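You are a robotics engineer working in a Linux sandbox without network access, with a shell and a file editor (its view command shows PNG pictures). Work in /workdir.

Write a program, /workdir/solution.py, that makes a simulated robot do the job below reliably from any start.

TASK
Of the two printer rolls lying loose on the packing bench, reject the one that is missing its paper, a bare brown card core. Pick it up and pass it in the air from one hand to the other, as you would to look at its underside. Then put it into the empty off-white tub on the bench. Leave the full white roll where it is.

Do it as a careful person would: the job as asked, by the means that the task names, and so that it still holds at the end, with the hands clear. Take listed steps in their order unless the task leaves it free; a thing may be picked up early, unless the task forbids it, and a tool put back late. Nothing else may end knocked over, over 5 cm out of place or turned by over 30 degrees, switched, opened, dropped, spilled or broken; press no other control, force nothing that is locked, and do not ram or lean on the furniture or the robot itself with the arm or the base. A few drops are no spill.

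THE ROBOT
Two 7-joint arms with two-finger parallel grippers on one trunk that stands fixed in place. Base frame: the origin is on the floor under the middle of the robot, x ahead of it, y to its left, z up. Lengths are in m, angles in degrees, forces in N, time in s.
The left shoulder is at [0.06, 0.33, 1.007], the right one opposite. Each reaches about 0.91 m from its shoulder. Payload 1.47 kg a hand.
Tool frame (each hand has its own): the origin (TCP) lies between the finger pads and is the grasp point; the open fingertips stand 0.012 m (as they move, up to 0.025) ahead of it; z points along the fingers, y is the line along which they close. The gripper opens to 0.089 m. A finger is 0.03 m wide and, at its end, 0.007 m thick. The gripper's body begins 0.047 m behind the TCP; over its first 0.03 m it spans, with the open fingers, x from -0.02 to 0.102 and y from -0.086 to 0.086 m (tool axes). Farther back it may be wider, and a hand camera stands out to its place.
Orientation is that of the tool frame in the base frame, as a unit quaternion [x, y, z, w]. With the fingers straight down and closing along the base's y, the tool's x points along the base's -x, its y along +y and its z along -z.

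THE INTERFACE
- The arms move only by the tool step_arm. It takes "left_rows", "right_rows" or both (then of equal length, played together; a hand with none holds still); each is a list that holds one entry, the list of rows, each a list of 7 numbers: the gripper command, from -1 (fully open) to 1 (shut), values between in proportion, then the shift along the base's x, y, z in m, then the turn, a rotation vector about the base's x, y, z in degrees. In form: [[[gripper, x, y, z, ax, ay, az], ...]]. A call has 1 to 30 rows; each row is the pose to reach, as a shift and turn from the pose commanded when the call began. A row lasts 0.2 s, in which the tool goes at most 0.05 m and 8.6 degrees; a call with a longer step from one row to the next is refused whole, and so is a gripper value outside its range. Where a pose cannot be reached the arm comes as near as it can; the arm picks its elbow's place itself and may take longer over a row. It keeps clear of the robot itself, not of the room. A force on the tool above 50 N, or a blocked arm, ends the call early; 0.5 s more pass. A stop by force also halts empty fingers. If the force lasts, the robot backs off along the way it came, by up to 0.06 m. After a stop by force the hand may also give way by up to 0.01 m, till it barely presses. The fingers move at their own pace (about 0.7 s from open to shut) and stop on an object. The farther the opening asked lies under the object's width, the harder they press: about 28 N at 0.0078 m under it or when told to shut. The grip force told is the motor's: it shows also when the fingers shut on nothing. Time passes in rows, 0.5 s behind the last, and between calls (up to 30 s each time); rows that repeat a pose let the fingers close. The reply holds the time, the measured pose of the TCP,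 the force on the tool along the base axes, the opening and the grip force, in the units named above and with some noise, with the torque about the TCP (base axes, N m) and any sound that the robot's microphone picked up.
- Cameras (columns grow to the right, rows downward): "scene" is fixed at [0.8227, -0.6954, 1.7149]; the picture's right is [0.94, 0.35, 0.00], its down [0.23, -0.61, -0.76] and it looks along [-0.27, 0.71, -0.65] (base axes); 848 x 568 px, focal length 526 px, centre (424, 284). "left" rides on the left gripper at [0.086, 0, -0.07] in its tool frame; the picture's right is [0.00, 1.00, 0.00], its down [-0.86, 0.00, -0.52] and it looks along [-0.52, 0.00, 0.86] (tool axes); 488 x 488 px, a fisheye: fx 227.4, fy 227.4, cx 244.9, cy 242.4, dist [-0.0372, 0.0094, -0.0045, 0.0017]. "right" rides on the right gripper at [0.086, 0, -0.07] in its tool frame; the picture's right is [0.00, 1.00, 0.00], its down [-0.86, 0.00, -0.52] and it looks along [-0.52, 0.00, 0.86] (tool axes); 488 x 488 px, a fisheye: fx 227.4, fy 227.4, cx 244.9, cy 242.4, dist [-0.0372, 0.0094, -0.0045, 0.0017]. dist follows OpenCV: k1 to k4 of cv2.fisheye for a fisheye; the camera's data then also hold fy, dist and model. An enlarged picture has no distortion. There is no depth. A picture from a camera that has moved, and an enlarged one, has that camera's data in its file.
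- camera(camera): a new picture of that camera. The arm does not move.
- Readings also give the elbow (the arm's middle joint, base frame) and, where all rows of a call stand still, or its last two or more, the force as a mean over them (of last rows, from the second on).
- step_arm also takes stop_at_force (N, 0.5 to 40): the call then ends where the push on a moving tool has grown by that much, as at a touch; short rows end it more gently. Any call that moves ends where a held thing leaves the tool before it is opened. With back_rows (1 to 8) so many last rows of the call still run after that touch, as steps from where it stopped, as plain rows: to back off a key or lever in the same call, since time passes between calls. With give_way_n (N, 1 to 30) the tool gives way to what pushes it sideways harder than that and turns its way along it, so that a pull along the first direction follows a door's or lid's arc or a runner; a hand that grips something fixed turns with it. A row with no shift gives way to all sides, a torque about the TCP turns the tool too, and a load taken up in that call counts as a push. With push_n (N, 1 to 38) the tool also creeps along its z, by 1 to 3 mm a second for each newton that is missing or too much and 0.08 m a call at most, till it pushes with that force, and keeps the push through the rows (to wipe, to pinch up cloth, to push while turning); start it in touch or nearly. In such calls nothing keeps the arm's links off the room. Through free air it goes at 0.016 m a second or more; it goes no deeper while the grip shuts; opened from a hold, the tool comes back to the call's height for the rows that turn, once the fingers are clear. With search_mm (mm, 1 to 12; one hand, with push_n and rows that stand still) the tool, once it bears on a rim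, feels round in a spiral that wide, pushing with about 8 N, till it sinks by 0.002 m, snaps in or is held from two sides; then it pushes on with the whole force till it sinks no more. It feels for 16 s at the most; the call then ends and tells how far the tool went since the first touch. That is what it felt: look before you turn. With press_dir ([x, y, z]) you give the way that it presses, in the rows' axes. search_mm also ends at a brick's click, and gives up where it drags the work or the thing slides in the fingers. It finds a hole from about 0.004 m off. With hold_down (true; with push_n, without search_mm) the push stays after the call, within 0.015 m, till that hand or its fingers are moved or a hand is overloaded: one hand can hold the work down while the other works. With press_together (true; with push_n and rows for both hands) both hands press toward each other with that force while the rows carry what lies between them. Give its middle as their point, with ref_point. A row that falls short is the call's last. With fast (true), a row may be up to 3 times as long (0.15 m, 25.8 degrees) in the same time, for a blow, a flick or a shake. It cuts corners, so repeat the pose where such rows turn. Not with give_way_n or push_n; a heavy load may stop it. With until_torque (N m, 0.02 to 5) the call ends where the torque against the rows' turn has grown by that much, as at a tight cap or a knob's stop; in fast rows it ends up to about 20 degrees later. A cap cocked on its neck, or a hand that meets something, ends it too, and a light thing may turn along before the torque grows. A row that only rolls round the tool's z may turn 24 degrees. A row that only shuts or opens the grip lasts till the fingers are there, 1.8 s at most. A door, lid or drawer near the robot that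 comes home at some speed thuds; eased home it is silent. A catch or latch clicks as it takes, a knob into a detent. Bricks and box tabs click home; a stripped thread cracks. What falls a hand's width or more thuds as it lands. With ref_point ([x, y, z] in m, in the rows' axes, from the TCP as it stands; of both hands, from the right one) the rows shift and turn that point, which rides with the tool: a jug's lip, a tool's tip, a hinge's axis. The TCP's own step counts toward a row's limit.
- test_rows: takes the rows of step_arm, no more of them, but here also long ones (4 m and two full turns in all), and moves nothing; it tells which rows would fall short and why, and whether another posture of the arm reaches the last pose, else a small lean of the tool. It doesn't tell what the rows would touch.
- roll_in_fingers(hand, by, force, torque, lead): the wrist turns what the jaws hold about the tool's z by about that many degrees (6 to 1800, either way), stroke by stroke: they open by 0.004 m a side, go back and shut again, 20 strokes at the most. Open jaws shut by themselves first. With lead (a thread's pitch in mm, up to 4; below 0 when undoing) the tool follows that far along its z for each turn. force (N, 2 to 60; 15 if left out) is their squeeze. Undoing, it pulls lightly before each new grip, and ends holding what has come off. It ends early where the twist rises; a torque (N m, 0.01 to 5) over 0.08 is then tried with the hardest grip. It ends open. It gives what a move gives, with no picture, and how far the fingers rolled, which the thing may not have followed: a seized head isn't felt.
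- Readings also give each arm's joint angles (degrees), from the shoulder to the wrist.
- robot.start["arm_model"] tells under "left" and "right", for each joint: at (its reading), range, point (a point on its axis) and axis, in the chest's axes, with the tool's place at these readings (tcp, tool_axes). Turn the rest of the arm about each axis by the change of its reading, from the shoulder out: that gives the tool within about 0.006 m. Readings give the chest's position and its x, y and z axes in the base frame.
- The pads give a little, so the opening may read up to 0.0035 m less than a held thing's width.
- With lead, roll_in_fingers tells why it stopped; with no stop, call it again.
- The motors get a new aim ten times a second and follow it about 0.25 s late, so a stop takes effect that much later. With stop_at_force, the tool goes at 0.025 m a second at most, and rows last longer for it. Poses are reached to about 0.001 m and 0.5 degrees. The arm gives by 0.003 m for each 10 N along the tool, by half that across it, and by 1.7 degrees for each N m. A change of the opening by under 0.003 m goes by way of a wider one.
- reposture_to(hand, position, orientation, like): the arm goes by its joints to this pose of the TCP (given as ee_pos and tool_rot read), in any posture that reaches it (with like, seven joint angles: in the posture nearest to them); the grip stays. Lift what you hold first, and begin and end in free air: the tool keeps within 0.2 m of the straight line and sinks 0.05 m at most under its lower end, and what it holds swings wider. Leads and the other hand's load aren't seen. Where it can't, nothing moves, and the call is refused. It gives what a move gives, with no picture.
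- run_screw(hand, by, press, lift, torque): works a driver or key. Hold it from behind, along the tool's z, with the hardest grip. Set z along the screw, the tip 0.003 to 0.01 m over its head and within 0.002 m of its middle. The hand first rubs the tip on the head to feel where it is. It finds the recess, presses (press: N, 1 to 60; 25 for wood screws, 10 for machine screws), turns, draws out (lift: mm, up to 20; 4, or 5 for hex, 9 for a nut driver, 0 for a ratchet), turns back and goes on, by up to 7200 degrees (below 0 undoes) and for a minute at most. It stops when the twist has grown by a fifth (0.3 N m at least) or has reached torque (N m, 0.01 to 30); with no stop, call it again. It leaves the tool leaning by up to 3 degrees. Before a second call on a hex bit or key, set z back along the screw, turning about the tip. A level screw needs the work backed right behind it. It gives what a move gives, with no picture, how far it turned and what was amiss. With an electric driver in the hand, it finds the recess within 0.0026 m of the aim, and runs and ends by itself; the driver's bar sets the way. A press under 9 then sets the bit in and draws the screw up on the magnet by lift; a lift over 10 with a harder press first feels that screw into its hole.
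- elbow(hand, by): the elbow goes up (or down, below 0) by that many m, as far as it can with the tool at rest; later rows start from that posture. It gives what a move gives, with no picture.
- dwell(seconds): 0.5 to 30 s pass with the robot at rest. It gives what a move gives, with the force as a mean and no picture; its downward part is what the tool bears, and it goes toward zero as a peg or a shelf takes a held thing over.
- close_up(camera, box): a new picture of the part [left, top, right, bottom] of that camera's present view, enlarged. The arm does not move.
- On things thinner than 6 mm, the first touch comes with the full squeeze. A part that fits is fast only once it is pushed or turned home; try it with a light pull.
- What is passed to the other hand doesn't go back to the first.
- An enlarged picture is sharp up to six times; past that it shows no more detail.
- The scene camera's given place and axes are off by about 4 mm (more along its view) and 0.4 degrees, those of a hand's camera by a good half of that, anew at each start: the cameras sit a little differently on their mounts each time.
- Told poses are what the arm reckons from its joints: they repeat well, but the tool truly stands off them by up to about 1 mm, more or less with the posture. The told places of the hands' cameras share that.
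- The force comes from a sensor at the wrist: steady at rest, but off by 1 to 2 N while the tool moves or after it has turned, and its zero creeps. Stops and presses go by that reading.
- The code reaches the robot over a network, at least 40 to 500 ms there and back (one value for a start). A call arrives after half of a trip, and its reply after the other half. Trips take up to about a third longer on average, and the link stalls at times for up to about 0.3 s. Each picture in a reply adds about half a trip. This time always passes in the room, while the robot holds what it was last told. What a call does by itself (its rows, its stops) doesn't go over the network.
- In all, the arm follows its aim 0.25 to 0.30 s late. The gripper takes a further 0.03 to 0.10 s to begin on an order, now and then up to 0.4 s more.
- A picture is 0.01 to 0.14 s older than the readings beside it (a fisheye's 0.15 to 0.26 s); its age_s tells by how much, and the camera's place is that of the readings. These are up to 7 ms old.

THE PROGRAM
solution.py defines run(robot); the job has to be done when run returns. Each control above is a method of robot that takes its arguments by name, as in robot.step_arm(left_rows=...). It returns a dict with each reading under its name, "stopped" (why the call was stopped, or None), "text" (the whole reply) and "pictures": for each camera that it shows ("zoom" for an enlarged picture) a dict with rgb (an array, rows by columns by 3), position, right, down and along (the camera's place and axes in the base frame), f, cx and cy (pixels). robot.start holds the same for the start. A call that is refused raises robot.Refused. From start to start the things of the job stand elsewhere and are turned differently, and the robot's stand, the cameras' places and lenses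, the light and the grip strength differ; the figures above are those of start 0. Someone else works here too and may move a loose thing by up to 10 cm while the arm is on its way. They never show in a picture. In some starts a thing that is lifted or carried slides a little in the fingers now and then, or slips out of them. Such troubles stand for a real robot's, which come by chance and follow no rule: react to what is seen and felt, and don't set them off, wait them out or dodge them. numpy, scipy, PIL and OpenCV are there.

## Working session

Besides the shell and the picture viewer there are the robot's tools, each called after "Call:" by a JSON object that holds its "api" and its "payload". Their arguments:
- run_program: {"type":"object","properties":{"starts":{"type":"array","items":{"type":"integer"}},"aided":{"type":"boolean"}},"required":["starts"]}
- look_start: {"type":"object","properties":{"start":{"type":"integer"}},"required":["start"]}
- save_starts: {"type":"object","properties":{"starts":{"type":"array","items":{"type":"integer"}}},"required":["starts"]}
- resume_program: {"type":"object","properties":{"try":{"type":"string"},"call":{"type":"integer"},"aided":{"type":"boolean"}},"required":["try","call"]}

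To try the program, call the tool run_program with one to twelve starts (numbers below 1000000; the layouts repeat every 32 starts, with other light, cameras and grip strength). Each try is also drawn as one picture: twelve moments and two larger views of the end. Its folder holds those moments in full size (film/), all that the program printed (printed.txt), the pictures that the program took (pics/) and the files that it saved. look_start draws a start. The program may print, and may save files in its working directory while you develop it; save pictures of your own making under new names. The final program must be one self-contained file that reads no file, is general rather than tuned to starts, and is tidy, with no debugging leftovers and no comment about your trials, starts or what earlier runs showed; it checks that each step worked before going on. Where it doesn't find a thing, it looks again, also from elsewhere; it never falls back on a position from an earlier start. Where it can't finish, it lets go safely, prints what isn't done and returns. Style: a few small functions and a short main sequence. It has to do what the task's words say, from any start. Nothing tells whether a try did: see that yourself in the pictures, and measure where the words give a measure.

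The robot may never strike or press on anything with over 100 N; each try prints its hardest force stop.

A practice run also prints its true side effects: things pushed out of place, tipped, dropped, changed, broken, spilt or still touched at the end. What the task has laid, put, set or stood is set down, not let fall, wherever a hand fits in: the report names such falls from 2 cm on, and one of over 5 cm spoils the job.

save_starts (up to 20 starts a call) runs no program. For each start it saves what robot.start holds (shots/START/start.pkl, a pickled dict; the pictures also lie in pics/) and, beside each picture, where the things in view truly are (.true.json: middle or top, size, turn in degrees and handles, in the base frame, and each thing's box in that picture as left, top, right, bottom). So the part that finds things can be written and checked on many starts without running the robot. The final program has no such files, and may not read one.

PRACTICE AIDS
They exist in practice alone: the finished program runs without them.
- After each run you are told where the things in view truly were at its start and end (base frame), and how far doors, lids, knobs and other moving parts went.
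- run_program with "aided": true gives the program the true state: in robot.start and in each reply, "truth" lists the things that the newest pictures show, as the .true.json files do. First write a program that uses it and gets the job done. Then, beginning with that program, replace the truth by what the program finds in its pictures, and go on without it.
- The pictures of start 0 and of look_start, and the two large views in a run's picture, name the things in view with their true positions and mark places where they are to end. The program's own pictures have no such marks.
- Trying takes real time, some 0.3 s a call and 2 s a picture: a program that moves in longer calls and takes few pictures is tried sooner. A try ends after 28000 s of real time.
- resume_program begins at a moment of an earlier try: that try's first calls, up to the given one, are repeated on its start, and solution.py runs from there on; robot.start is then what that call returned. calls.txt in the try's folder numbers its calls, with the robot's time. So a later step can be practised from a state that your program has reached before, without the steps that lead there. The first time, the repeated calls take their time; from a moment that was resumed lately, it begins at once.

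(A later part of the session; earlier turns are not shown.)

```bash
cd /workdir && cat src/b_see.py
```

```text
# ---------------------------------------------------------------- seeing

class View:
    """A picture with its camera model, as log brightness and white-balanced log colour."""

    def __init__(self, picture, tool=None, mount=None):
        self.eye, self.palm = np.asarray(picture["position"]), None
        if tool is not None:
            self.eye = transform(tool, mount)[0]
            self.palm = tool[:3, :3] @ unit(np.cross(PALM_EDGE - mount, (0, 1, 0)))
        self.axes = np.array([picture["right"], picture["down"], picture["along"]])
        self.centre = np.array([picture["cx"], picture["cy"]]) - 0.5
        self.focal = np.array([picture["f"], picture.get("fy", picture["f"])])
        self.angles = np.linspace(0, 1.55, 1000)
        self.radii = np.tan(self.angles)
        if picture.get("model") == "fisheye":
            self.radii = self.angles * np.polyval([*picture["dist"][::-1], 1], self.angles ** 2)
        rgb = np.log(cv2.GaussianBlur(picture["rgb"].astype(np.float32), (0, 0), 0.8) + 3)
        self.light = rgb.mean(2)
        colour = -np.diff(rgb)
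        colour -= np.median(colour[self.light >= np.percentile(self.light, 70)], 0)
        self.red, self.yellow = colour[..., 0], colour[..., 1]

    def project(self, points):
        local = (points - self.eye) @ self.axes.T
        angle = np.arctan2(np.hypot(local[..., 0], local[..., 1]), local[..., 2])
        radius = np.interp(angle, self.angles, self.radii)[..., None]
        return self.centre + self.focal * radius * unit(local[..., :2])

    def rays(self, pixels):
        flat = (pixels - self.centre) / self.focal
        angle = np.interp(np.sqrt(dot(flat, flat)), self.radii, self.angles)
        return np.c_[unit(flat) * np.sin(angle), np.cos(angle)] @ self.axes

    def light_at(self, points):
        """Log brightness where the points appear; NaN outside the picture."""
        pixels = np.moveaxis(self.project(points), -1, 0)[::-1]
        return map_coordinates(self.light, pixels, order=1, cval=np.nan)

    def brown(self):
        return (self.red - 0.15 * self.yellow > 0.055) & (self.yellow > 0.4 * self.red)


def level_grid(near, far, height):
    """Points of a level plane across the bench, as an array over x and y."""
    x, y = np.meshgrid(np.arange(near, far, GRID_STEP), np.arange(-0.7, 0.75, GRID_STEP), indexing="ij")
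    return np.stack([x, y, np.full_like(x, height)], -1)


def outlines(mask):
    """Pixel outlines of the patches in a mask, specks left out."""
    mask = cv2.morphologyEx(mask.astype(np.uint8), cv2.MORPH_OPEN, np.ones((3, 3), np.uint8))
    contours, _ = cv2.findContours(mask, cv2.RETR_EXTERNAL, cv2.CHAIN_APPROX_NONE)
    return [contour[:, 0] for contour in contours if cv2.contourArea(contour) > 50]


def tangent_planes(view, outline):
    """Planes through the camera that graze an outline, as rows of outward normal and offset."""
    rays = view.rays(outline)
    middle = unit(rays.mean(0))
    side = unit(np.cross(middle, view.axes[1]))
    angles = np.linspace(0, 2 * np.pi, 48, endpoint=False)[:, None]
    outward = np.cos(angles) * side + np.sin(angles) * np.cross(middle, side)
    extent = outward @ (rays / dot(rays, middle)).T + 0.5 / view.focal[0]
    normals = unit(outward - extent.max(1, keepdims=True) * middle)
    if view.palm is not None:  # where the gripper's body cuts the outline off, it tells nothing
        normals = normals[rays[extent.argmax(1)] @ view.palm < -0.025]
    return np.c_[normals, -normals @ view.eye]


def fit_cylinder(planes, radius, length, pose_of, guesses):
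    """The pose_of(numbers) at which a cylinder best touches the planes, and its mean misfit."""
    def overhang(numbers):
        lean, distance = (planes @ pose_of(numbers))[:, 2:].T
        return distance + length / 2 * abs(lean) + radius * np.sqrt(abs(1 - lean ** 2))

    best = min((least_squares(overhang, guess, loss="soft_l1", f_scale=0.001, x_scale="jac")
                for guess in guesses), key=lambda fit: fit.cost)
    return pose_of(best.x), abs(best.fun).mean()


def fit_on_bench(view, outline, radius, length):
    """Pose and misfit of a cylinder with this outline that lies or stands on the bench."""
    planes, ray = tangent_planes(view, outline), view.rays(outline).mean(0)
    if len(planes) < 40:
        return None, np.inf
    x, y, _ = view.eye + ray * (BENCH_TOP + radius - view.eye[2]) / min(ray[2], -0.1)
    flat = fit_cylinder(planes, radius, length, lambda n: lying(*n, radius),
                        [(x, y, yaw) for yaw in (0.0, 1.0, 2.0)])
    upright = fit_cylinder(planes, radius, length, lambda n: shift(*n, BENCH_TOP + length / 2),
                           [(x, y)])
    return flat if flat[1] < 1.5 * upright[1] else upright


def find_core(view, edge):
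    """Pose of the brown patch that has the core's size and is on the bench, or None."""
    fits = [fit_on_bench(view, outline, CORE_RADIUS, CORE_LENGTH)
            for outline in outlines(view.brown())
            if cv2.contourArea(outline) > 0.8 * cv2.contourArea(cv2.convexHull(outline))]
    fits = [(pose, misfit) for pose, misfit in fits
            if misfit < 0.003 and 0 < pose[0, 3] - edge < 0.45 and abs(pose[1, 3]) < 0.7]
    return min(fits, key=lambda fit: fit[1])[0] if fits else None


def find_held_core(views, tool, load):
    """The core's pose in the tool frame, near where it was (load), or None if it isn't seen."""
    planes = np.empty((0, 4))
    spine = transform(tool @ load, np.linspace((0, 0, -0.06), (0, 0, 0.06), 25))
    for view in views:
        pixels = view.project(spine).tolist()
        parts = [outline for outline in outlines(view.brown())
                 if any(cv2.pointPolygonTest(outline, pixel, False) >= 0 for pixel in pixels)]
        if parts:
            planes = np.r_[planes, tangent_planes(view, np.concatenate(parts))]
    if len(planes) < 20:
        return None
    pose, misfit = fit_cylinder(planes, CORE_RADIUS, CORE_LENGTH,
                                lambda n: tool @ shift(n[0], 0, n[1]) @ turn(1, n[2]) @ load, [(0.0,) * 3])
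    DBG['held']=misfit
    return np.linalg.inv(tool) @ pose if misfit < 0.004 else None


def core_is_in_tub(view, tub):
    """Whether a view from above shows a brown patch, big enough for the core, inside the rim."""
    rim = view.project(transform(tub_frame(tub), rectangle(TUB_HALF)[0].reshape(-1, 3)))
    opening = np.zeros(view.light.shape, np.uint8)
    cv2.fillConvexPoly(opening, cv2.convexHull(rim.astype(np.int32)), 1)
    least = np.pi * (CORE_RADIUS * view.focal[0] / (view.eye[2] - TUB_FLOOR)) ** 2
    DBG['intub']=[cv2.contourArea(outline)/least for outline in outlines(view.brown() & opening)]
    return any(cv2.contourArea(outline) > least for outline in outlines(view.brown() & opening))


def find_bench_edge(views):
    """The x at which the dark floor gives way to the light bench top, or None."""
    grid = level_grid(0.4, 0.85, BENCH_TOP)
    light = np.array([view.light_at(grid) for view in views])
    rise = np.tanh(np.nan_to_num(light[:, 3:] - light[:, :-3]) / 0.2).mean((0, 2))
    DBG['rise']=rise.max(),rise[abs(np.arange(len(rise))-rise.argmax())>4].max()
    return grid[rise.argmax(), 0, 0] + 1.5 * GRID_STEP if rise.max() > 0.2 else None


def rectangle(half):
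    """Points along the four sides of a level rectangle, and the sides' outward normals."""
    normals = np.array([[1.0, 0, 0], [0, 1, 0], [-1, 0, 0], [0, -1, 0]])[:, None]
    along = np.linspace(-0.85, 0.85, 18)[:, None] * np.roll(normals, 1, 0)
    return (normals + along) * [*half, 0], normals


def likely_rectangles(views, edge, half, height):
    """The few places (x, y, yaw) over the bench where edges at this height form such a rectangle."""
    pad = int(np.hypot(*half) / GRID_STEP) + 2
    grid = level_grid(edge - pad * GRID_STEP, edge + MACHINES_DEPTH + pad * GRID_STEP, height)
    slopes = np.nan_to_num([np.stack(np.gradient(view.light_at(grid)), -1) for view in views])
    yaws, votes = np.radians(np.arange(0, 180, 3)), []
    for rotation in turn(2, yaws):
        steep = abs(slopes @ rotation[:2, :2])
        edges = np.tanh(np.maximum(steep - 2 * steep[..., ::-1], 0) / 0.04).mean(0)
        cells = np.rint(transform(rotation, rectangle(half)[0]) / GRID_STEP).astype(int)
        votes.append(sum(np.sqrt(sum(edges[pad + i:i - pad, pad + j:j - pad, k % 2] for i, j, _ in side))
                         for k, side in enumerate(cells)))
    best = np.max(votes, 0)
    peaks = best == cv2.dilate(best, np.ones((7, 7)))
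    places = np.c_[grid[pad:-pad, pad:-pad][peaks][:, :2], yaws[np.argmax(votes, 0)[peaks]]]
    return places[np.argsort(-best[peaks])[:5]]


def refine(score, view, place, reach=0.015):
    """The place (x, y, yaw) near the given one that scores best in this view, and that score."""
    span = np.array([reach, reach, 0.1])
    place, cost = search(lambda places: -score(view, places), place - span, place + span, 45, 25)
    return place, -cost


def tub_score(view, places):
    """From 0 to 1, how clearly the view shows the thin rim of a tub at each of the places."""
    points, normals = rectangle(TUB_HALF)
    inner, rim, outer = (view.light_at(transform(tub_frame(places)[:, None], points + offset * normals))
                         for offset in (-0.004, 0, 0.004))
    rise = np.tanh(np.nan_to_num([rim - inner, rim - outer]) / 0.2)
    sides = np.maximum(rise, 0.3 * rise).mean((0, 3))
    return np.sqrt(np.maximum(sides, 0)).mean(1) ** 2


def roll_score(view, places):
    """From 0 to 1, how clearly a white roll at each of the places stands out in the view."""
    poses = lying(*places.T, ROLL_RADIUS)
    middle, axis = poses[:, None, :3, 3], poses[:, None, :3, 2]
    side = unit(np.cross(view.eye - middle, axis))
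    spread = np.linspace(-0.85, 0.85, 14)[:, None]
    arc = middle + ROLL_RADIUS * (spread * side + np.sqrt(1 - spread ** 2) * np.cross(axis, side))
    line = middle + spread * axis * ROLL_LENGTH / 2
    rises = []
    for base, outward, size in ((arc, axis, ROLL_LENGTH / 2), (line, side, ROLL_RADIUS)):
        for sign in (1, -1):
            inner, outer = (view.light_at(base + sign * outward * (size + offset))
                            for offset in (-0.004, 0.004))
            rises.append(np.tanh(np.nan_to_num(inner - outer) / 0.2).mean(1))
    return np.sqrt(np.maximum(rises, 0)).mean(0) ** 2


def find_roll(view, edge):
    """Place (x, y, yaw) of the full white roll, or None."""
    guesses = likely_rectangles([view], edge, (ROLL_LENGTH / 2, ROLL_RADIUS), BENCH_TOP + 0.05)
    guesses = np.r_[guesses, guesses + (0, 0, np.pi / 2)]
    fits = sorted((refine(roll_score, view, guess, 0.025) for guess in guesses), key=lambda fit: -fit[1])
    DBG['roll']=[f[1] for f in fits if f is fits[0] or np.hypot(*(f[0]-fits[0][0])[:2])>0.02][:2]
    place, score = fits[0]
    return place if score > 0.45 else None


def find_tub(views, edge):
    """Place (x, y, yaw) of the tub as the first view shows it, if the others agree; else None."""
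    fits = [[refine(tub_score, view, guess) for view in views]
            for guess in likely_rectangles(views, edge, TUB_HALF, TUB_RIM)]
    scores = [np.mean([score for _, score in fit]) for fit in fits]
    DBG['tub']=sorted(scores)[::-1][:3]; DBG['fit']=fits[np.argmax(scores)]
    return fits[np.argmax(scores)][0][0] if max(scores) > 0.3 else None


def camera_mount(picture, tool):
    """Where a hand's camera truly sits in the tool frame, judged by the outline of the open hand."""
    half, tip = GAP_FULL / 2 + 0.0005, 0.012
    edges = [((-0.015, half, -0.022), (-0.015, half, 0.008), (0, -1, 0)),
             ((-0.011, half, tip), (0.011, half, tip), (0, -1, 0)),
             ((0.015, half + 0.006, 0.002), (0.015, half + 0.006, 0.009), (0, 1, 0)),
             (PALM_EDGE, PALM_EDGE + (0, 0.038, 0), (0, 0, -1))]
    points = np.concatenate([np.linspace(start, end, 12) for start, end, _ in edges])
    to_light = 0.0007 * np.repeat([direction for _, _, direction in edges], 12, 0)
    points, to_light = (np.r_[part, part * [1, -1, 1]] for part in (points, to_light))
    view = View(picture)

    def dullness(offsets):
        dark, light = (view.light_at(transform(tool, points + step - offsets[:, None]))
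                       for step in (-to_light, to_light))
        return np.tanh((dark - light) / 0.4).mean(1)

    offset, cost = search(dullness, [-0.01] * 3, [0.01] * 3, 200, 30)
    DBG['mount']=cost
    return (view.eye - tool[:3, 3]) @ tool[:3, :3] + (offset if cost < -0.2 else 0)
```

```bash
cd /workdir && cat src/c_plan.py; echo -------; cat solution.py; echo ------; cat dev/t8.py; cat dev/common.py
```

```text
# ---------------------------------------------------------------- planning

def lack(value, wanted):
    """By how much a value falls short of what is wanted."""
    return np.maximum(wanted - value, 0)


def corner(a, b):
    """Signed distance to a solid, from those to two of its faces that meet squarely."""
    return np.sqrt(np.maximum(a, 0) ** 2 + np.maximum(b, 0) ** 2) + np.minimum(np.maximum(a, b), 0)


class Bench:
    """What is known of the bench: its front edge and the places (x, y, yaw) of tub and full roll."""

    def __init__(self):
        self.edge = self.tub = self.roll = None

    def from_tub_wall(self, points):
        """Level distance from the tub's wall: positive outside the tub, negative inside."""
        local = abs(transform(np.linalg.inv(tub_frame(self.tub)), points))
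        return (corner(local[..., 0] - TUB_HALF[0], local[..., 1] - TUB_HALF[1])
                + TUB_TAPER * lack(points[..., 2], TUB_RIM))

    def clearance(self, points, radii, in_tub=False):
        """Least distance of each set of balls from the tub, the roll, the scanner and the machines."""
        depth, height = points[..., 0] - self.edge, points[..., 2]
        wall = self.from_tub_wall(points) * (-1 if in_tub else 1) - TUB_WALL / 2
        fixtures = np.minimum(corner(SCANNER_DEPTH - depth, SCANNER_UNDERSIDE - height),
                              MACHINES_DEPTH - depth)
        distance = np.minimum(corner(wall, height - TUB_RIM), fixtures - 0.015)
        if self.roll is not None:
            local = abs(transform(np.linalg.inv(lying(*self.roll, ROLL_RADIUS)), points))
            distance = np.minimum(distance, corner(corner(local[..., 0], local[..., 1]) - ROLL_RADIUS,
                                                   local[..., 2] - ROLL_LENGTH / 2))
        return (distance - radii).min(-1)


def hand_points(gap):
    """Points on the hand's outline. Each part runs between two sections (x, x, half y, z)."""
    pad, knuckle = gap / 2, 0.056 + 0.35 * gap
    parts = [((-0.014, 0.014, pad + 0.007, FINGERTIP), (-0.016, 0.016, pad + 0.019, -0.022), 4),
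             ((-0.01, 0.01, pad / 2 + knuckle / 2 + 0.012, -0.034), (-0.007, 0.007, knuckle, -0.048), 2),
             ((-0.022, 0.022, 0.052, -0.046), (-0.038, 0.038, 0.04, -0.15), 11),  # body
             ((-0.058, -0.03, 0.018, -0.083), (-0.058, -0.03, 0.018, -0.124), 4),  # block
             ((0.074, 0.11, 0.014, -0.062), (0.074, 0.11, 0.014, -0.098), 3)]  # camera
    return np.array([(x, y, z) for first, last, count in parts
                     for *sides, half, z in np.linspace(first, last, count)
                     for x in sides for y in (-half, half)])


class Posture:
    """An arm with its elbow up, at each of many tool poses: how it strains and the room it takes."""

    def __init__(self, hand, poses, gap, load=None):
        fingers = poses[..., :3, 2]
        flange = poses[..., :3, 3] - WRIST_BACK * fingers - SHOULDER[hand]
        forearm = unit(flange)
        for _ in range(3):
            offset = across(forearm, fingers)
            wrist = flange - WRIST_SIDE * offset
            span = np.sqrt(dot(wrist, wrist))
            droop = FOREARM_KINK + np.arccos(np.clip(
                (span ** 2 + FOREARM ** 2 - UPPER_ARM ** 2) / (2 * span * FOREARM), -1, 1))
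            forearm = np.cos(droop) * unit(wrist) + np.sin(droop) * across(DOWN, unit(wrist))
        twist = angle_between(across(fingers, forearm), across(DOWN, forearm))
        bend, roll = angle_between(forearm, fingers), angle_between(poses[..., :3, 0], offset)
        self.slack = UPPER_ARM + FOREARM - span[..., 0]
        self.strain = lack(self.slack, 0.007) + 0.1 * (lack(bend, 0.4) + lack(1.7, twist) + lack(2.4, roll))
        self.awkwardness = twist ** 2 + roll ** 2 + 10 * lack(bend, 0.8) ** 2 + 100 * lack(self.slack, 0.02)

        balls = np.r_[np.pad(hand_points(gap), ((0, 0), (0, 1))), [(0, 0, -0.18, 0.055), (0, 0, -0.25, 0.06)]]
        if load is not None:
            spine = transform(load, np.linspace((0, 0, -0.044), (0, 0, 0.044), 6))
            balls = np.r_[balls, np.c_[spine, [CORE_RADIUS + 0.002] * 6]]
        arm = SHOULDER[hand] + np.stack([wrist, wrist - 0.12 * forearm], -2)
        self.points = np.concatenate([transform(poses, balls[:, :3]), arm], -2)
        self.radii = np.r_[balls[:, 3], 0.09, 0.09]
        self.height = (self.points[..., 2] - self.radii).min(-1) - BENCH_TOP

    def clearance(self, bench, in_tub=False):
        return bench.clearance(self.points, self.radii, in_tub)

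    def distance_to(self, other):
        """Least distance from the other arm, the fingers (the first points) apart."""
        mine, theirs = (arm.points[..., 16:, :].astype(np.float32) for arm in (self, other))
        squares = (dot(mine, mine) + np.swapaxes(dot(theirs, theirs), -1, -2)
                   - 2 * mine @ np.swapaxes(theirs, -1, -2))
        return ((np.sqrt(abs(squares)) - other.radii[16:]).min(-1) - self.radii[16:]).min(-1)


def grip_pose(core, around, slant, offset, depth):
    """Tool pose(s) that hold the core `offset` behind its middle and `depth` ahead of the TCP.

    `slant` is the angle between the fingers and the core's axis, `around` the turn about that axis.
    """
    return core @ turn(2, around) @ shift(0, 0, -offset) @ turn(1, slant) @ shift(0, 0, -depth)


def backed_off(poses, distances):
    """The poses drawn back along the fingers by each of the distances."""
    return np.array([poses @ shift(0, 0, -distance) for distance in distances])


def lowest(core):
    """Height of the core's lowest point."""
    rise = abs(core[..., 2, 2])
    return core[..., 2, 3] - CORE_LENGTH / 2 * rise - CORE_RADIUS * np.sqrt(abs(1 - rise ** 2))


def plan(rate, low, high, what, size=100, rounds=60):
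    """The best numbers within bounds. rate gives faults (m), which must vanish, and a cost."""
    def total(rows):
        faults, cost = rate(rows)
        return 5000 * faults + cost

    best, _ = search(total, low, high, size, rounds)
    DBG[what]=np.round(best,3),np.round(np.ravel(rate(best[None])),4)
    if rate(best[None])[0][0] > 0.003:
        raise Setback(f"found no clear and reachable {what}")
    return best


def plan_pick(bench, hand, core):
    """A grip on one half of the core. The left hand holds it crosswise, the right more lengthwise."""
    best_slant, best_offset = (1.5, 0.022) if hand == "left" else (0.5, 0.032)

    def pose_of(end, *grip):
        return grip_pose(core @ turn(0, np.pi * (end > 0)), *grip)

    def rate(rows):
        _, _, slant, offset, depth = rows.T
        poses = pose_of(*rows.T)
        arm = Posture(hand, backed_off(poses, (0, STANDOFF / 2, STANDOFF)), GAP_APPROACH)
        room = arm.clearance(bench).min(0)
        bite = (FINGERTIP - depth) * np.sin(slant) + 0.012 * abs(np.cos(slant))
        faults = arm.strain.max(0) + lack(room, 0.007) + lack(arm.height[0], 0.002) + lack(bite, 0.004)
        cost = (400 * lack(room, 0.02) + 1000 * lack(bite, 0.012) + 20 * poses[:, 2, 1] ** 2
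                + 4 * (slant - best_slant) ** 2 + 10000 * (offset - best_offset) ** 2
                + 100 * depth + 0.5 * arm.awkwardness[0])
        return faults, cost

    return pose_of(*plan(rate, (-1, -4, 0, 0.01, 0.008), (1, 4, 2.2, 0.035, 0.02), "grip on the core", 300))


def plan_hand_over(bench, load):
    """Pose of the left hand, low over free bench, and the right hand's grip in the core's frame."""
    def grip_of(around, slant):
        return grip_pose(turn(0, np.pi), around, slant, CORE_LENGTH / 2 - END_GRIP / 2, FINGERTIP - END_GRIP / 2)

    def rate(rows):
        poses = to_pose("left", rows[:, :6])
        core = poses @ load
        giver = Posture("left", backed_off(poses, (0, STANDOFF)), GAP_APPROACH)
        taker = Posture("right", backed_off(core @ grip_of(*rows.T[6:]), (0, STANDOFF)), GAP_APPROACH)
        faults = lack(giver.distance_to(taker).min(0), 0.035)
        for arm in (giver, taker):
            faults += (arm.strain + lack(arm.slack, 0.015) + lack(arm.height, 0.04)
                       + lack(arm.clearance(bench), 0.03)).max(0)
        middle = core[:, :3, 3]
        cost = (150 * lack(middle[:, 0] - bench.edge, 0.14) + 30 * (middle[:, 2] - BENCH_TOP)
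                + 200 * lack(bench.from_tub_wall(middle), 0.07) + 500 * lack(lowest(core) - BENCH_TOP, 0.08)
                + 20 * (rows[:, 7] - 0.3) ** 2 + 0.4 * (giver.awkwardness[0] + taker.awkwardness[0]))
        return faults, cost

    best = plan(rate, (bench.edge - 0.1, -0.1, BENCH_TOP + 0.08, -1.5, -0.4, -2.4, -4, 0),
                (bench.edge + 0.2, 0.35, BENCH_TOP + 0.35, 1.5, 1.2, 2.4, 4, 0.6), "hand-over", 120, 100)
    return to_pose("left", best[:6]), grip_of(*best[6:])


def over_tub(bench, low, high):
    """Bounds on the right hand's coordinates round the tub, between two heights."""
    x, y, _ = bench.tub
    return (x - 0.14, y - 0.12, low, -0.7, -0.3, -2), (x + 0.08, y + 0.12, high, 0.7, 1.2, 2)


def plan_lowering(bench, load):
    """Poses of the right hand just over the tub and as deep in it as the hand fits and reaches."""
    def rate_release(rows):
        poses = to_pose("right", rows)
        arm, core = Posture("right", poses, GAP_RELEASE, load), poses @ load
        room = arm.clearance(bench, in_tub=True)
        cost = (300 * abs(lowest(core) - TUB_FLOOR - 0.001) + 400 * lack(room, 0.014)
                + 10 * (1 - core[:, 2, 2] ** 2) + 0.3 * arm.awkwardness)
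        return arm.strain + lack(arm.slack, 0.009) + lack(room, 0.008), cost

    def rate_entry(rows):
        arm = Posture("right", to_pose("right", np.linspace(rows, release, 10)), GAP_RELEASE, load)
        room = arm.clearance(bench, in_tub=True)
        faults = ((arm.strain + lack(room, 0.007)).max(0)
                  + lack(arm.height[0] + BENCH_TOP, TUB_RIM + 0.02))
        return faults, 60 * lack(room, 0.025).sum(0) + 0.3 * arm.awkwardness[0] + 10 * rows[:, 2]

    release = plan(rate_release, *over_tub(bench, TUB_FLOOR + 0.03, TUB_RIM + 0.05), "place in the tub", 250, 100)
    entry = plan(rate_entry, *over_tub(bench, TUB_RIM, TUB_RIM + 0.16), "way into the tub", 60)
    return to_pose("right", entry), to_pose("right", release)


def plan_peek(bench, mount):
    """A pose of the empty right hand from which its camera sees the tub's floor."""
    def rate(rows):
        poses = to_pose("right", rows)
        arm = Posture("right", poses, GAP_FULL)
        miss = transform(poses, mount[None])[:, 0] - (*bench.tub[:2], TUB_RIM + 0.17)
        cost = 3000 * (miss ** 2).sum(1) + 5 * (rows[:, 4] - 0.5) ** 2 + arm.awkwardness
        return arm.strain + lack(arm.clearance(bench), 0.015), cost

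    return to_pose("right", plan(rate, *over_tub(bench, TUB_RIM, TUB_RIM + 0.16), "view into the tub"))


def plan_route(bench, hand, start, goal, gap, load, other):
    """Coordinates from the start to the goal pose, by a detour where the straight way is tight."""
    start, goal = to_coords(hand, start), to_coords(hand, goal)
    middle, leeway = (start + goal) / 2, np.array([0.15, 0.15, 0.2, 0.7, 0.7, 0.7])

    def rate(rows):
        path = np.r_[np.linspace(start, rows, 9)[1:], np.linspace(rows, goal, 9)[1:-1]]
        arm = Posture(hand, to_pose(hand, path), gap, load)
        room = np.min([arm.clearance(bench), arm.height, arm.distance_to(other) - 0.015], 0)
        cost = 200 * lack(room, 0.025).sum(0) + (((rows - middle) / leeway) ** 2).sum(1)
        return (arm.strain / 2 + lack(room, 0.008)).max(0), cost

    faults, cost = rate(middle[None])
    if faults[0] == 0 and cost[0] < 2:
        return [start, goal]
    return [start, plan(rate, middle - leeway, middle + leeway, f"route for the {hand} hand", 30, 20), goal]


-------
import numpy as np, pickle, cv2
from scipy.spatial.transform import Rotation
SHOULDER = {"left": np.array([0.06, 0.33, 1.007]), "right": np.array([0.06, -0.33, 1.007])}
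def turn(axis, angle):
    i, j = (axis + 1) % 3, (axis + 2) % 3
    m = np.tile(np.eye(4), np.shape(angle) + (1, 1))
    m[..., i, i] = m[..., j, j] = np.cos(angle)
    m[..., j, i] = np.sin(angle)
    m[..., i, j] = -np.sin(angle)
    return m
def shift(x, y, z):
    offset = np.stack(np.broadcast_arrays(x, y, z), -1)
    m = np.tile(np.eye(4), offset.shape[:-1] + (1, 1))
    m[..., :3, 3] = offset
    return m
def facing(hand, x, y):
    return turn(2, np.arctan2(y - SHOULDER[hand][1], x - SHOULDER[hand][0])) @ turn(0, np.pi)
def to_pose(hand, q):
    x, y, z, swing, pitch, roll = np.moveaxis(np.asarray(q, float), -1, 0)
    return shift(x, y, z) @ facing(hand, x, y) @ turn(0, swing) @ turn(1, pitch) @ turn(2, roll)
def to_coords(hand, pose):
    local = facing(hand, *pose[:2, 3]).T @ pose
    return np.r_[pose[:3, 3], Rotation.from_matrix(local[:3, :3]).as_euler("XYZ")]
class B:
    def __init__(s,robot): s.r=robot; s.s=robot.start
    def pose(s,h):
        m=shift(*s.s[h+'_ee_pos']); m[:3,:3]=Rotation.from_quat(s.s[h+'_tool_rot']).as_matrix(); return m
    def go(s,gap,**goals):
        k={}
        for h,q in goals.items():
            p0=s.pose(h); P=to_pose(h,np.linspace(to_coords(h,p0),q,29)[1:])
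            rows=np.c_[np.full(len(P),1-2*gap/0.089),P[:,:3,3]-p0[:3,3],Rotation.from_matrix(P[:,:3,:3]@p0[:3,:3].T).as_rotvec(degrees=True)]
            k[h+'_rows']=[rows.tolist()]
        s.s=s.r.step_arm(**k)
        for h,q in goals.items(): print(h,s.s['stopped'],np.round(np.abs(to_coords(h,s.pose(h))-q).max(),3),np.int32(s.s[h+'_joint angles']))
def run(robot):
    b=B(robot); core,tub=robot.start['truth'][:2]; out=[]
    b.go(0.089,left=[0.56,0.28,1.22,0,0.8,0],right=[0.56,-0.22,1.22,0,0.8,0])
    for c in ('scene','left','right'): out.append(robot.camera(camera=c))
    c=core['centre']
    b.go(0.05,left=[c[0]-0.04,c[1]+0.02,1.02,0,0.5,0]); out.append(robot.camera(camera='left'))
    pickle.dump(out,open('out.pkl','wb'))
------
import pickle,time,sys
DBG={}
exec(''.join(open('src/'+f).read() for f in ('a_head.py','b_see.py','c_plan.py')))
np.set_printoptions(precision=2,suppress=True,linewidth=250)
W=pickle.load(open('dev/worlds.pkl','rb'))
pl=lambda t:np.r_[t['centre'][:2],np.radians(t['yaw'])]
for i,(e,c,u,r) in W.items():
    if len(sys.argv)>1 and str(i) not in sys.argv[1:]: continue
    b=Bench();b.edge,b.tub,b.roll=e,pl(u),pl(r); core=lying(*pl(c),CORE_RADIUS); t0=time.time(); o=''
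    look={h:to_pose(h,[e-.1,y,1.22,0,.8,0]) for h,y in (('left',.3),('right',-.2))}
    def rt(h,a,g,gap,load,op): return len(plan_route(b,h,a,g,gap,load,Posture(OTHER[h],op,GAP_APPROACH)))
    try:
        g=plan_pick(b,'left',core); load=np.linalg.inv(g)@core
        if load[:3,2]@(load[:3,3]-[0,0,.012])<0: load=load@turn(0,np.pi)
        d=DBG['grip on the core'][0]; o+='pick sl%3d off%2d dep%2d lean%2d room%3d roll%4d'%(np.degrees(d[2]),d[3]*1e3,d[4]*1e3,abs(np.degrees(np.arcsin(g[2,1]))),1e3*Posture('left',g,GAP_APPROACH).clearance(b),np.degrees(to_coords('left',g)[5]))
        L,gr=plan_hand_over(b,load); R=L@load@gr; m=(L@load)[:3,3]
        o+=' | ho d%3d h%3d tub%4d sl%2d c%4.1f'%(1e3*(m[0]-e),1e3*(m[2]-.88),1e3*b.from_tub_wall(m[None])[0],np.degrees(DBG['hand-over'][0][7]),DBG['hand-over'][1][1])
        l2=np.linalg.inv(gr); en,rel=plan_lowering(b,l2)
        o+=' | gap%3d tilt%3d room%3d f%.1f'%(1e3*(lowest(rel@l2)-TUB_FLOOR),np.degrees(np.arccos(abs((rel@l2)[2,2]))),1e3*Posture('right',rel,GAP_RELEASE,l2).clearance(b,True),1e3*DBG['way into the tub'][1][0])
        pk=plan_peek(b,np.array([.086,0,-.07])); B=shift(0,0,-STANDOFF); o+=' '
        for a in (('left',look['left'],g@B,GAP_APPROACH,None,look['right']),('left',g@B,L,.03,load,look['right']),('right',look['right'],R@B,GAP_APPROACH,None,L),('left',L@B,look['left'],GAP_APPROACH,None,R),('right',R,en,.03,l2,look['left']),('right',en,pk,GAP_FULL,None,look['left'])): o+=str(rt(*a))
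    except Setback as x: o+=' FAIL '+str(x)+str(list(DBG.items())[-1][1][1])
    print('%2d'%i,o,'%.0fs'%(time.time()-t0),flush=True); DBG.clear()
import pickle,json,os,cv2,numpy as np
from mont import mont
STARTS=sorted(map(int,os.listdir('/workdir/shots')))
def load(i):
    s=pickle.load(open(f'/workdir/shots/{i}/start.pkl','rb'))
    t=json.load(open(f'/workdir/shots/{i}/pics/000_scene.true.json'))['things']
    return s,{('core' if 'core' in a['name'] else 'tub'):a for a in t}
def proj(p,P):
    d=np.asarray(P,float)-p['position']; x,y,z=d@p['right'],d@p['down'],d@p['along']
    if p.get('model')=='fisheye':
        r=np.hypot(x,y)+1e-12; th=np.arctan2(r,z); k=p['dist']
        s=th*(1+k[0]*th**2+k[1]*th**4+k[2]*th**6+k[3]*th**8)/r
    else: s=1/z
    return np.stack([p['cx']+p['f']*x*s,p['cy']+p.get('fy',p['f'])*y*s],-1)
def ray(p,u,v):
    d=p['along']+p['right']*(u-p['cx'])/p['f']+p['down']*(v-p['cy'])/p['f']; return d/np.linalg.norm(d)
def onz(p,u,v,z):
    d=ray(p,u,v); return p['position']+d*(z-p['position'][2])/d[2]
def tri(obs):
    A=np.zeros((3,3));b=np.zeros(3)
    for p,u,v in obs:
        d=ray(p,u,v);M=np.eye(3)-np.outer(d,d);A+=M;b+=M@p['position']
    X=np.linalg.solve(A,b); return X,[np.round(proj(p,X)-[u,v],1) for p,u,v in obs]
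def top(p,z=0.88,res=0.004,xr=(0.4,1.4),yr=(-0.7,0.8)):
    X,Y=np.meshgrid(np.arange(xr[1],xr[0],-res),np.arange(yr[1],yr[0],-res),indexing='ij')
    uv=proj(p,np.stack([X,Y,np.full_like(X,z)],-1)).astype(np.float32)
    return cv2.remap(p['rgb'][...,::-1].copy(),uv[...,0],uv[...,1],cv2.INTER_LINEAR)
```

View /workdir/start0/pics/000_scene.png

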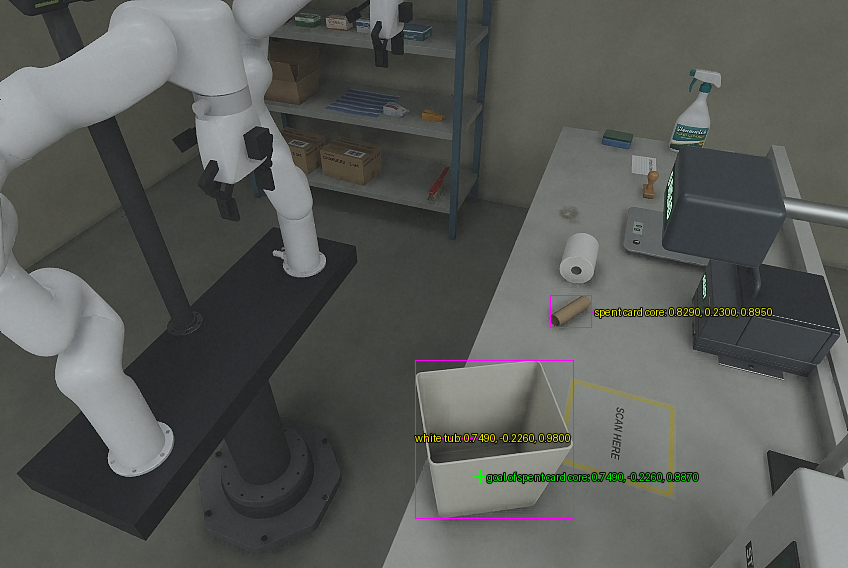

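```bash
cd /workdir && ls runs/006_start17 runs/006_start17/* | head -60; cat runs/006_start17/printed.txt | cut -c1-400 | head -60; cat dev/t4.py; nproc
```

```text
runs/006_start17/calls.txt
runs/006_start17/film.png
runs/006_start17/printed.txt
runs/006_start17/solution.py

runs/006_start17:
calls.txt
film
film.png
pics
printed.txt
solution.py

runs/006_start17/film:
00_0s.png
01_7s.png
02_7s.png
03_14s.png
04_20s.png
05_23s.png
06_23s.png
07_31s.png
08_37s.png
09_37s.png
10_37s.png
11_41s.png

runs/006_start17/pics:
000_left.json
000_left.png
000_right.json
000_right.png
000_scene.json
000_scene.png
002_left.json
002_left.png
005_left.json
005_left.png
008_left.json
008_left.png
011_left.json
011_left.png
015_right.json
015_right.png
017_right.json
017_right.png
018_scene.json
018_scene.png
024_right.json
024_right.png
026_right.json
026_right.png
029_right.json
029_right.png
030_scene.json
030_scene.png
032_right.json
032_right.png
034_right.json
034_right.png
[31.5, 30.7, -24.9, 53.8, 12.4, 97.7, 56.5]
left 6.8 None [0.6259, 0.1518, 0.9693] [0.6271 0.1521 0.969 ] [38.2, 26.4, -26.8, 84.3, 12.1, 72.2, 55.1] [-0.5, 2.6, -1.0] 0.0547 0.1 0.089 0.1 [] [{'name': 'spent card core', 'centre': [0.613, 0.138, 0.895], 'size': [0.104, 0.029, 0.029], 'yaw': 45.0, 'tilt': 17, 'foot_top_z': [0.876, 0.913]}]
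left 9.4 None [0.6274, 0.1517, 0.9086] [0.6271 0.1521 0.909 ] [37.8, 29.1, -25.6, 90.3, 13.5, 63.7, 54.0] [-1.0, 2.5, -0.7] 0.0547 0.0 0.089 0.0 [] [{'name': 'spent card core', 'centre': [0.613, 0.138, 0.895], 'size': [0.104, 0.029, 0.029], 'yaw': 45.0, 'tilt': 17, 'foot_top_z': [0.876, 0.913]}]
left 11.3 None [0.6274, 0.152, 0.9083] None [37.8, 29.1, -25.6, 90.3, 13.5, 63.6, 54.0] [-0.8, 2.1, -0.6] 0.0291 16.3 0.089 0.0 [] [{'name': 'spent card core', 'centre': [0.613, 0.138, 0.895], 'size': [0.104, 0.029, 0.029], 'yaw': 45.0, 'tilt': 19, 'foot_top_z': [0.876, 0.914]}]
left 13.7 None [0.6267, 0.152, 1.1293] [0.6271 0.1521 1.129 ] [29.3, 33.7, -24.5, 45.1, 13.6, 103.4, 56.8] [-0.5, 2.6, -1.2] 0.0291 16.7 0.089 0.0 [] [{'name': 'spent card core', 'centre': [0.612, 0.138, 1.116], 'size': [0.104, 0.029, 0.029], 'yaw': 45.0, 'tilt': 19, 'foot_top_z': [1.097, 1.135]}]
[137.7, -69.3, -72.3, 150.8, 20.6, -65.0, -79.1]
right 19.9 None [0.5339, 0.0592, 1.1152] [0.5338 0.0588 1.115 ] [151.7, -68.5, -81.0, 132.6, 17.1, -59.7, -80.6] [0.3, 0.0, 0.0] 0.0291 15.5 0.0547 0.1 [] [{'name': 'spent card core', 'centre': [0.613, 0.138, 1.116], 'size': [0.104, 0.029, 0.029], 'yaw': 45.0, 'tilt': 19, 'foot_top_z': [1.097, 1.135]}]
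right 22.4 None [0.5758, 0.1006, 1.1152] [0.5762 0.1012 1.115 ] [160.5, -68.0, -86.2, 119.5, 15.7, -54.7, -80.8] [0.2, -0.1, -0.2] 0.0291 16.3 0.0547 0.1 [] [{'name': 'spent card core', 'centre': [0.613, 0.137, 1.116], 'size': [0.104, 0.029, 0.029], 'yaw': 45.0, 'tilt': 19, 'foot_top_z': [1.097, 1.135]}]
right 25.1 None [0.5757, 0.1002, 1.1152] None [160.4, -68.0, -86.1, 119.6, 15.6, -54.7, -80.8] [0.0, -0.3, 0.0] 0.0285 15.3 0.0288 15.9 [] [{'name': 'spent card core', 'centre': [0.613, 0.138, 1.116], 'size': [0.104, 0.029, 0.029], 'yaw': 45.0, 'tilt': 19, 'foot_top_z': [1.097, 1.135]}]
left 26.5 None [0.6271, 0.152, 1.1294] None [29.3, 33.8, -24.5, 45.0, 13.6, 103.3, 56.8] [-0.8, 2.2, -0.7] 0.0602 0.1 0.0288 16.8 [] [{'name': 'spent card core', 'centre': [0.613, 0.138, 1.116], 'size': [0.104, 0.029, 0.029], 'yaw': 45.0, 'tilt': 19, 'foot_top_z': [1.097, 1.135]}]
left 27.7 None [0.6271, 0.1532, 1.1511] [0.6271 0.1521 1.209 ] [22.3, 44.1, -21.6, 21.5, 16.4, 115.4, 58.6] [-0.8, 2.2, -0.9] 0.0602 0.1 0.0288 16.6 [] [{'name': 'spent card core', 'centre': [0.613, 0.138, 1.116], 'size': [0.104, 0.029, 0.029], 'yaw': 45.0, 'tilt': 19, 'foot_top_z': [1.097, 1.135]}]
left 31.1 None [0.45, 0.3489, 1.2503] [0.45 0.35 1.25] [25.6, -6.8, -24.7, 75.4, -3.1, 110.7, 45.0] [-0.9, 2.8, -0.5] 0.0602 0.1 0.0288 16.4 [] [{'name': 'spent card core', 'centre': [0.613, 0.138, 1.116], 'size': [0.104, 0.029, 0.029], 'yaw': 45.0, 'tilt': 19, 'foot_top_z': [1.097, 1.135]}]
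right 34.8 None [0.6651, -0.1894, 1.2198] [ 0.665 -0.191  1.22 ] [39.3, 36.7, -61.0, 39.3, 35.0, 98.8, -61.7] [-0.1, 0.0, 0.0] 0.0602 0.1 0.0288 16.5 [] [{'name': 'spent card core', 'centre': [0.681, -0.189, 1.17], 'size': [0.104, 0.029, 0.029], 'yaw': 1.0, 'tilt': 88, 'foot_top_z': [1.115, 1.224]}]
right 36.8 None [0.6555, -0.2092, 1.0909] [ 0.6556 -0.2087  1.09  ] [39.7, 41.7, -59.5, 51.6, 35.8, 101.4, -66.0] [0.1, -0.4, 0.2] 0.0602 0.0 0.0288 16.4 [] [{'name': 'spent card core', 'centre': [0.656, -0.208, 1.038], 'size': [0.104, 0.029, 0.029], 'yaw': 46.0, 'tilt': 90, 'foot_top_z': [0.986, 1.09]}]
right 38.9 None [0.6559, -0.2093, 1.0905] None [39.7, 41.7, -59.5, 51.7, 35.8, 101.4, -66.0] [0.2, 0.1, 0.0] 0.0602 0.1 0.0451 0.1 ['heard: thud'] [{'name': 'spent card core', 'centre': [0.657, -0.209, 0.936], 'size': [0.104, 0.029, 0.029], 'yaw': -19.0, 'tilt': 90, 'foot_top_z': [0.884, 0.988]}]
right 40.6 None [0.6649, -0.1922, 1.1798] [ 0.665 -0.191  1.18 ] [51.1, 32.3, -64.4, 57.9, 30.0, 88.2, -63.8] [0.3, -0.5, -0.7] 0.0602 0.1 0.0451 0.0 [] [{'name': 'spent card core', 'centre': [0.657, -0.209, 0.936], 'size': [0.104, 0.029, 0.029], 'yaw': -62.0, 'tilt': 90, 'foot_top_z': [0.884, 0.988]}]
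import glob,pickle,time,re
DBG={};BODYZ=-0.0445
exec(open('src/a_head.py').read()+open('src/b_see.py').read())
np.set_printoptions(precision=2,suppress=True,linewidth=200)
def err(p,t):
    if p is None: return np.full(3,np.nan)
    if p.ndim==2: p=np.r_[p[:2,3],np.arctan2(p[1,2],p[0,2])]
    return np.r_[1000*(p[:2]-t['centre'][:2]),(np.degrees(p[2])-t['yaw']+90)%180-90]
def C(p):
    m=shift(*p['position']);m[:3,:3]=np.c_[p['right'],p['down'],p['along']];return m
W={};A={}
for d in sorted(glob.glob('runs/00[78]_*'),key=lambda s:int(s.split('start')[1])):
    i=int(d.split('start')[1]); s=pickle.load(open(f'shots/{i}/start.pkl','rb'))
    o=pickle.load(open(d+'/out.pkl','rb')); P=[list(r['pictures'].values())[0] for r in o]; V=[View(p) for p in P]; R={}
    for h,ks in (('left',(1,3)),('right',(2,))):
        T=shift(*s[h+'_ee_pos']);T[:3,:3]=Rotation.from_quat(s[h+'_tool_rot']).as_matrix(); M=np.linalg.inv(C(s['pictures'][h]))@T
        off0=camera_offset(View(s['pictures'][h]),T); off=camera_offset(V[ks[0]],C(P[ks[0]])@M); R['off'+h]=off*1000; R['doff'+h]=(off-off0)*1000
        for k in ks: V[k]=View(P[k],(C(P[k])@M)[:3,:3]@off)
    T={t['name']:t for r in o for t in r['truth']}; c,u,r=T['spent card core'],T['white tub'],T['paper roll']
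    et=T['print button']['centre'][0]-0.434
    e0=find_bench_edge([View(p) for p in s['pictures'].values()]); R['e0']=np.r_[(e0 or 0)-et,DBG['rise']]
    t0=time.time(); e=find_bench_edge(V[:3]); R['e']=np.r_[e-et,DBG['rise']]
    tub=find_tub([V[2],V[0]],e); rl=find_roll(V[1],e)
    W[i]=(et,c,u,r)
    for k in (0,1,3): R['core%d'%k]=err(find_core(V[k],e),c)
    R['roll']=np.r_[err(rl,r),DBG['roll']]; R['tub']=np.r_[err(tub,u),DBG['tub'],[f[1] for f in DBG['fit']]]; R['t']=np.r_[time.time()-t0]
    if not abs(R['roll'][:3]).max()<7 or not abs(R['tub'][:3]).max()<5: print(i,R['roll'],R['tub'])
    for k in R: A.setdefault(k,[]).append(R[k])
for k,a in A.items(): print(k,'mean',np.mean(a,0),'sd',np.std(a,0),'min',np.min(a,0),'max',np.max(a,0))
pickle.dump(W,open('dev/worlds.pkl','wb'))
2
```

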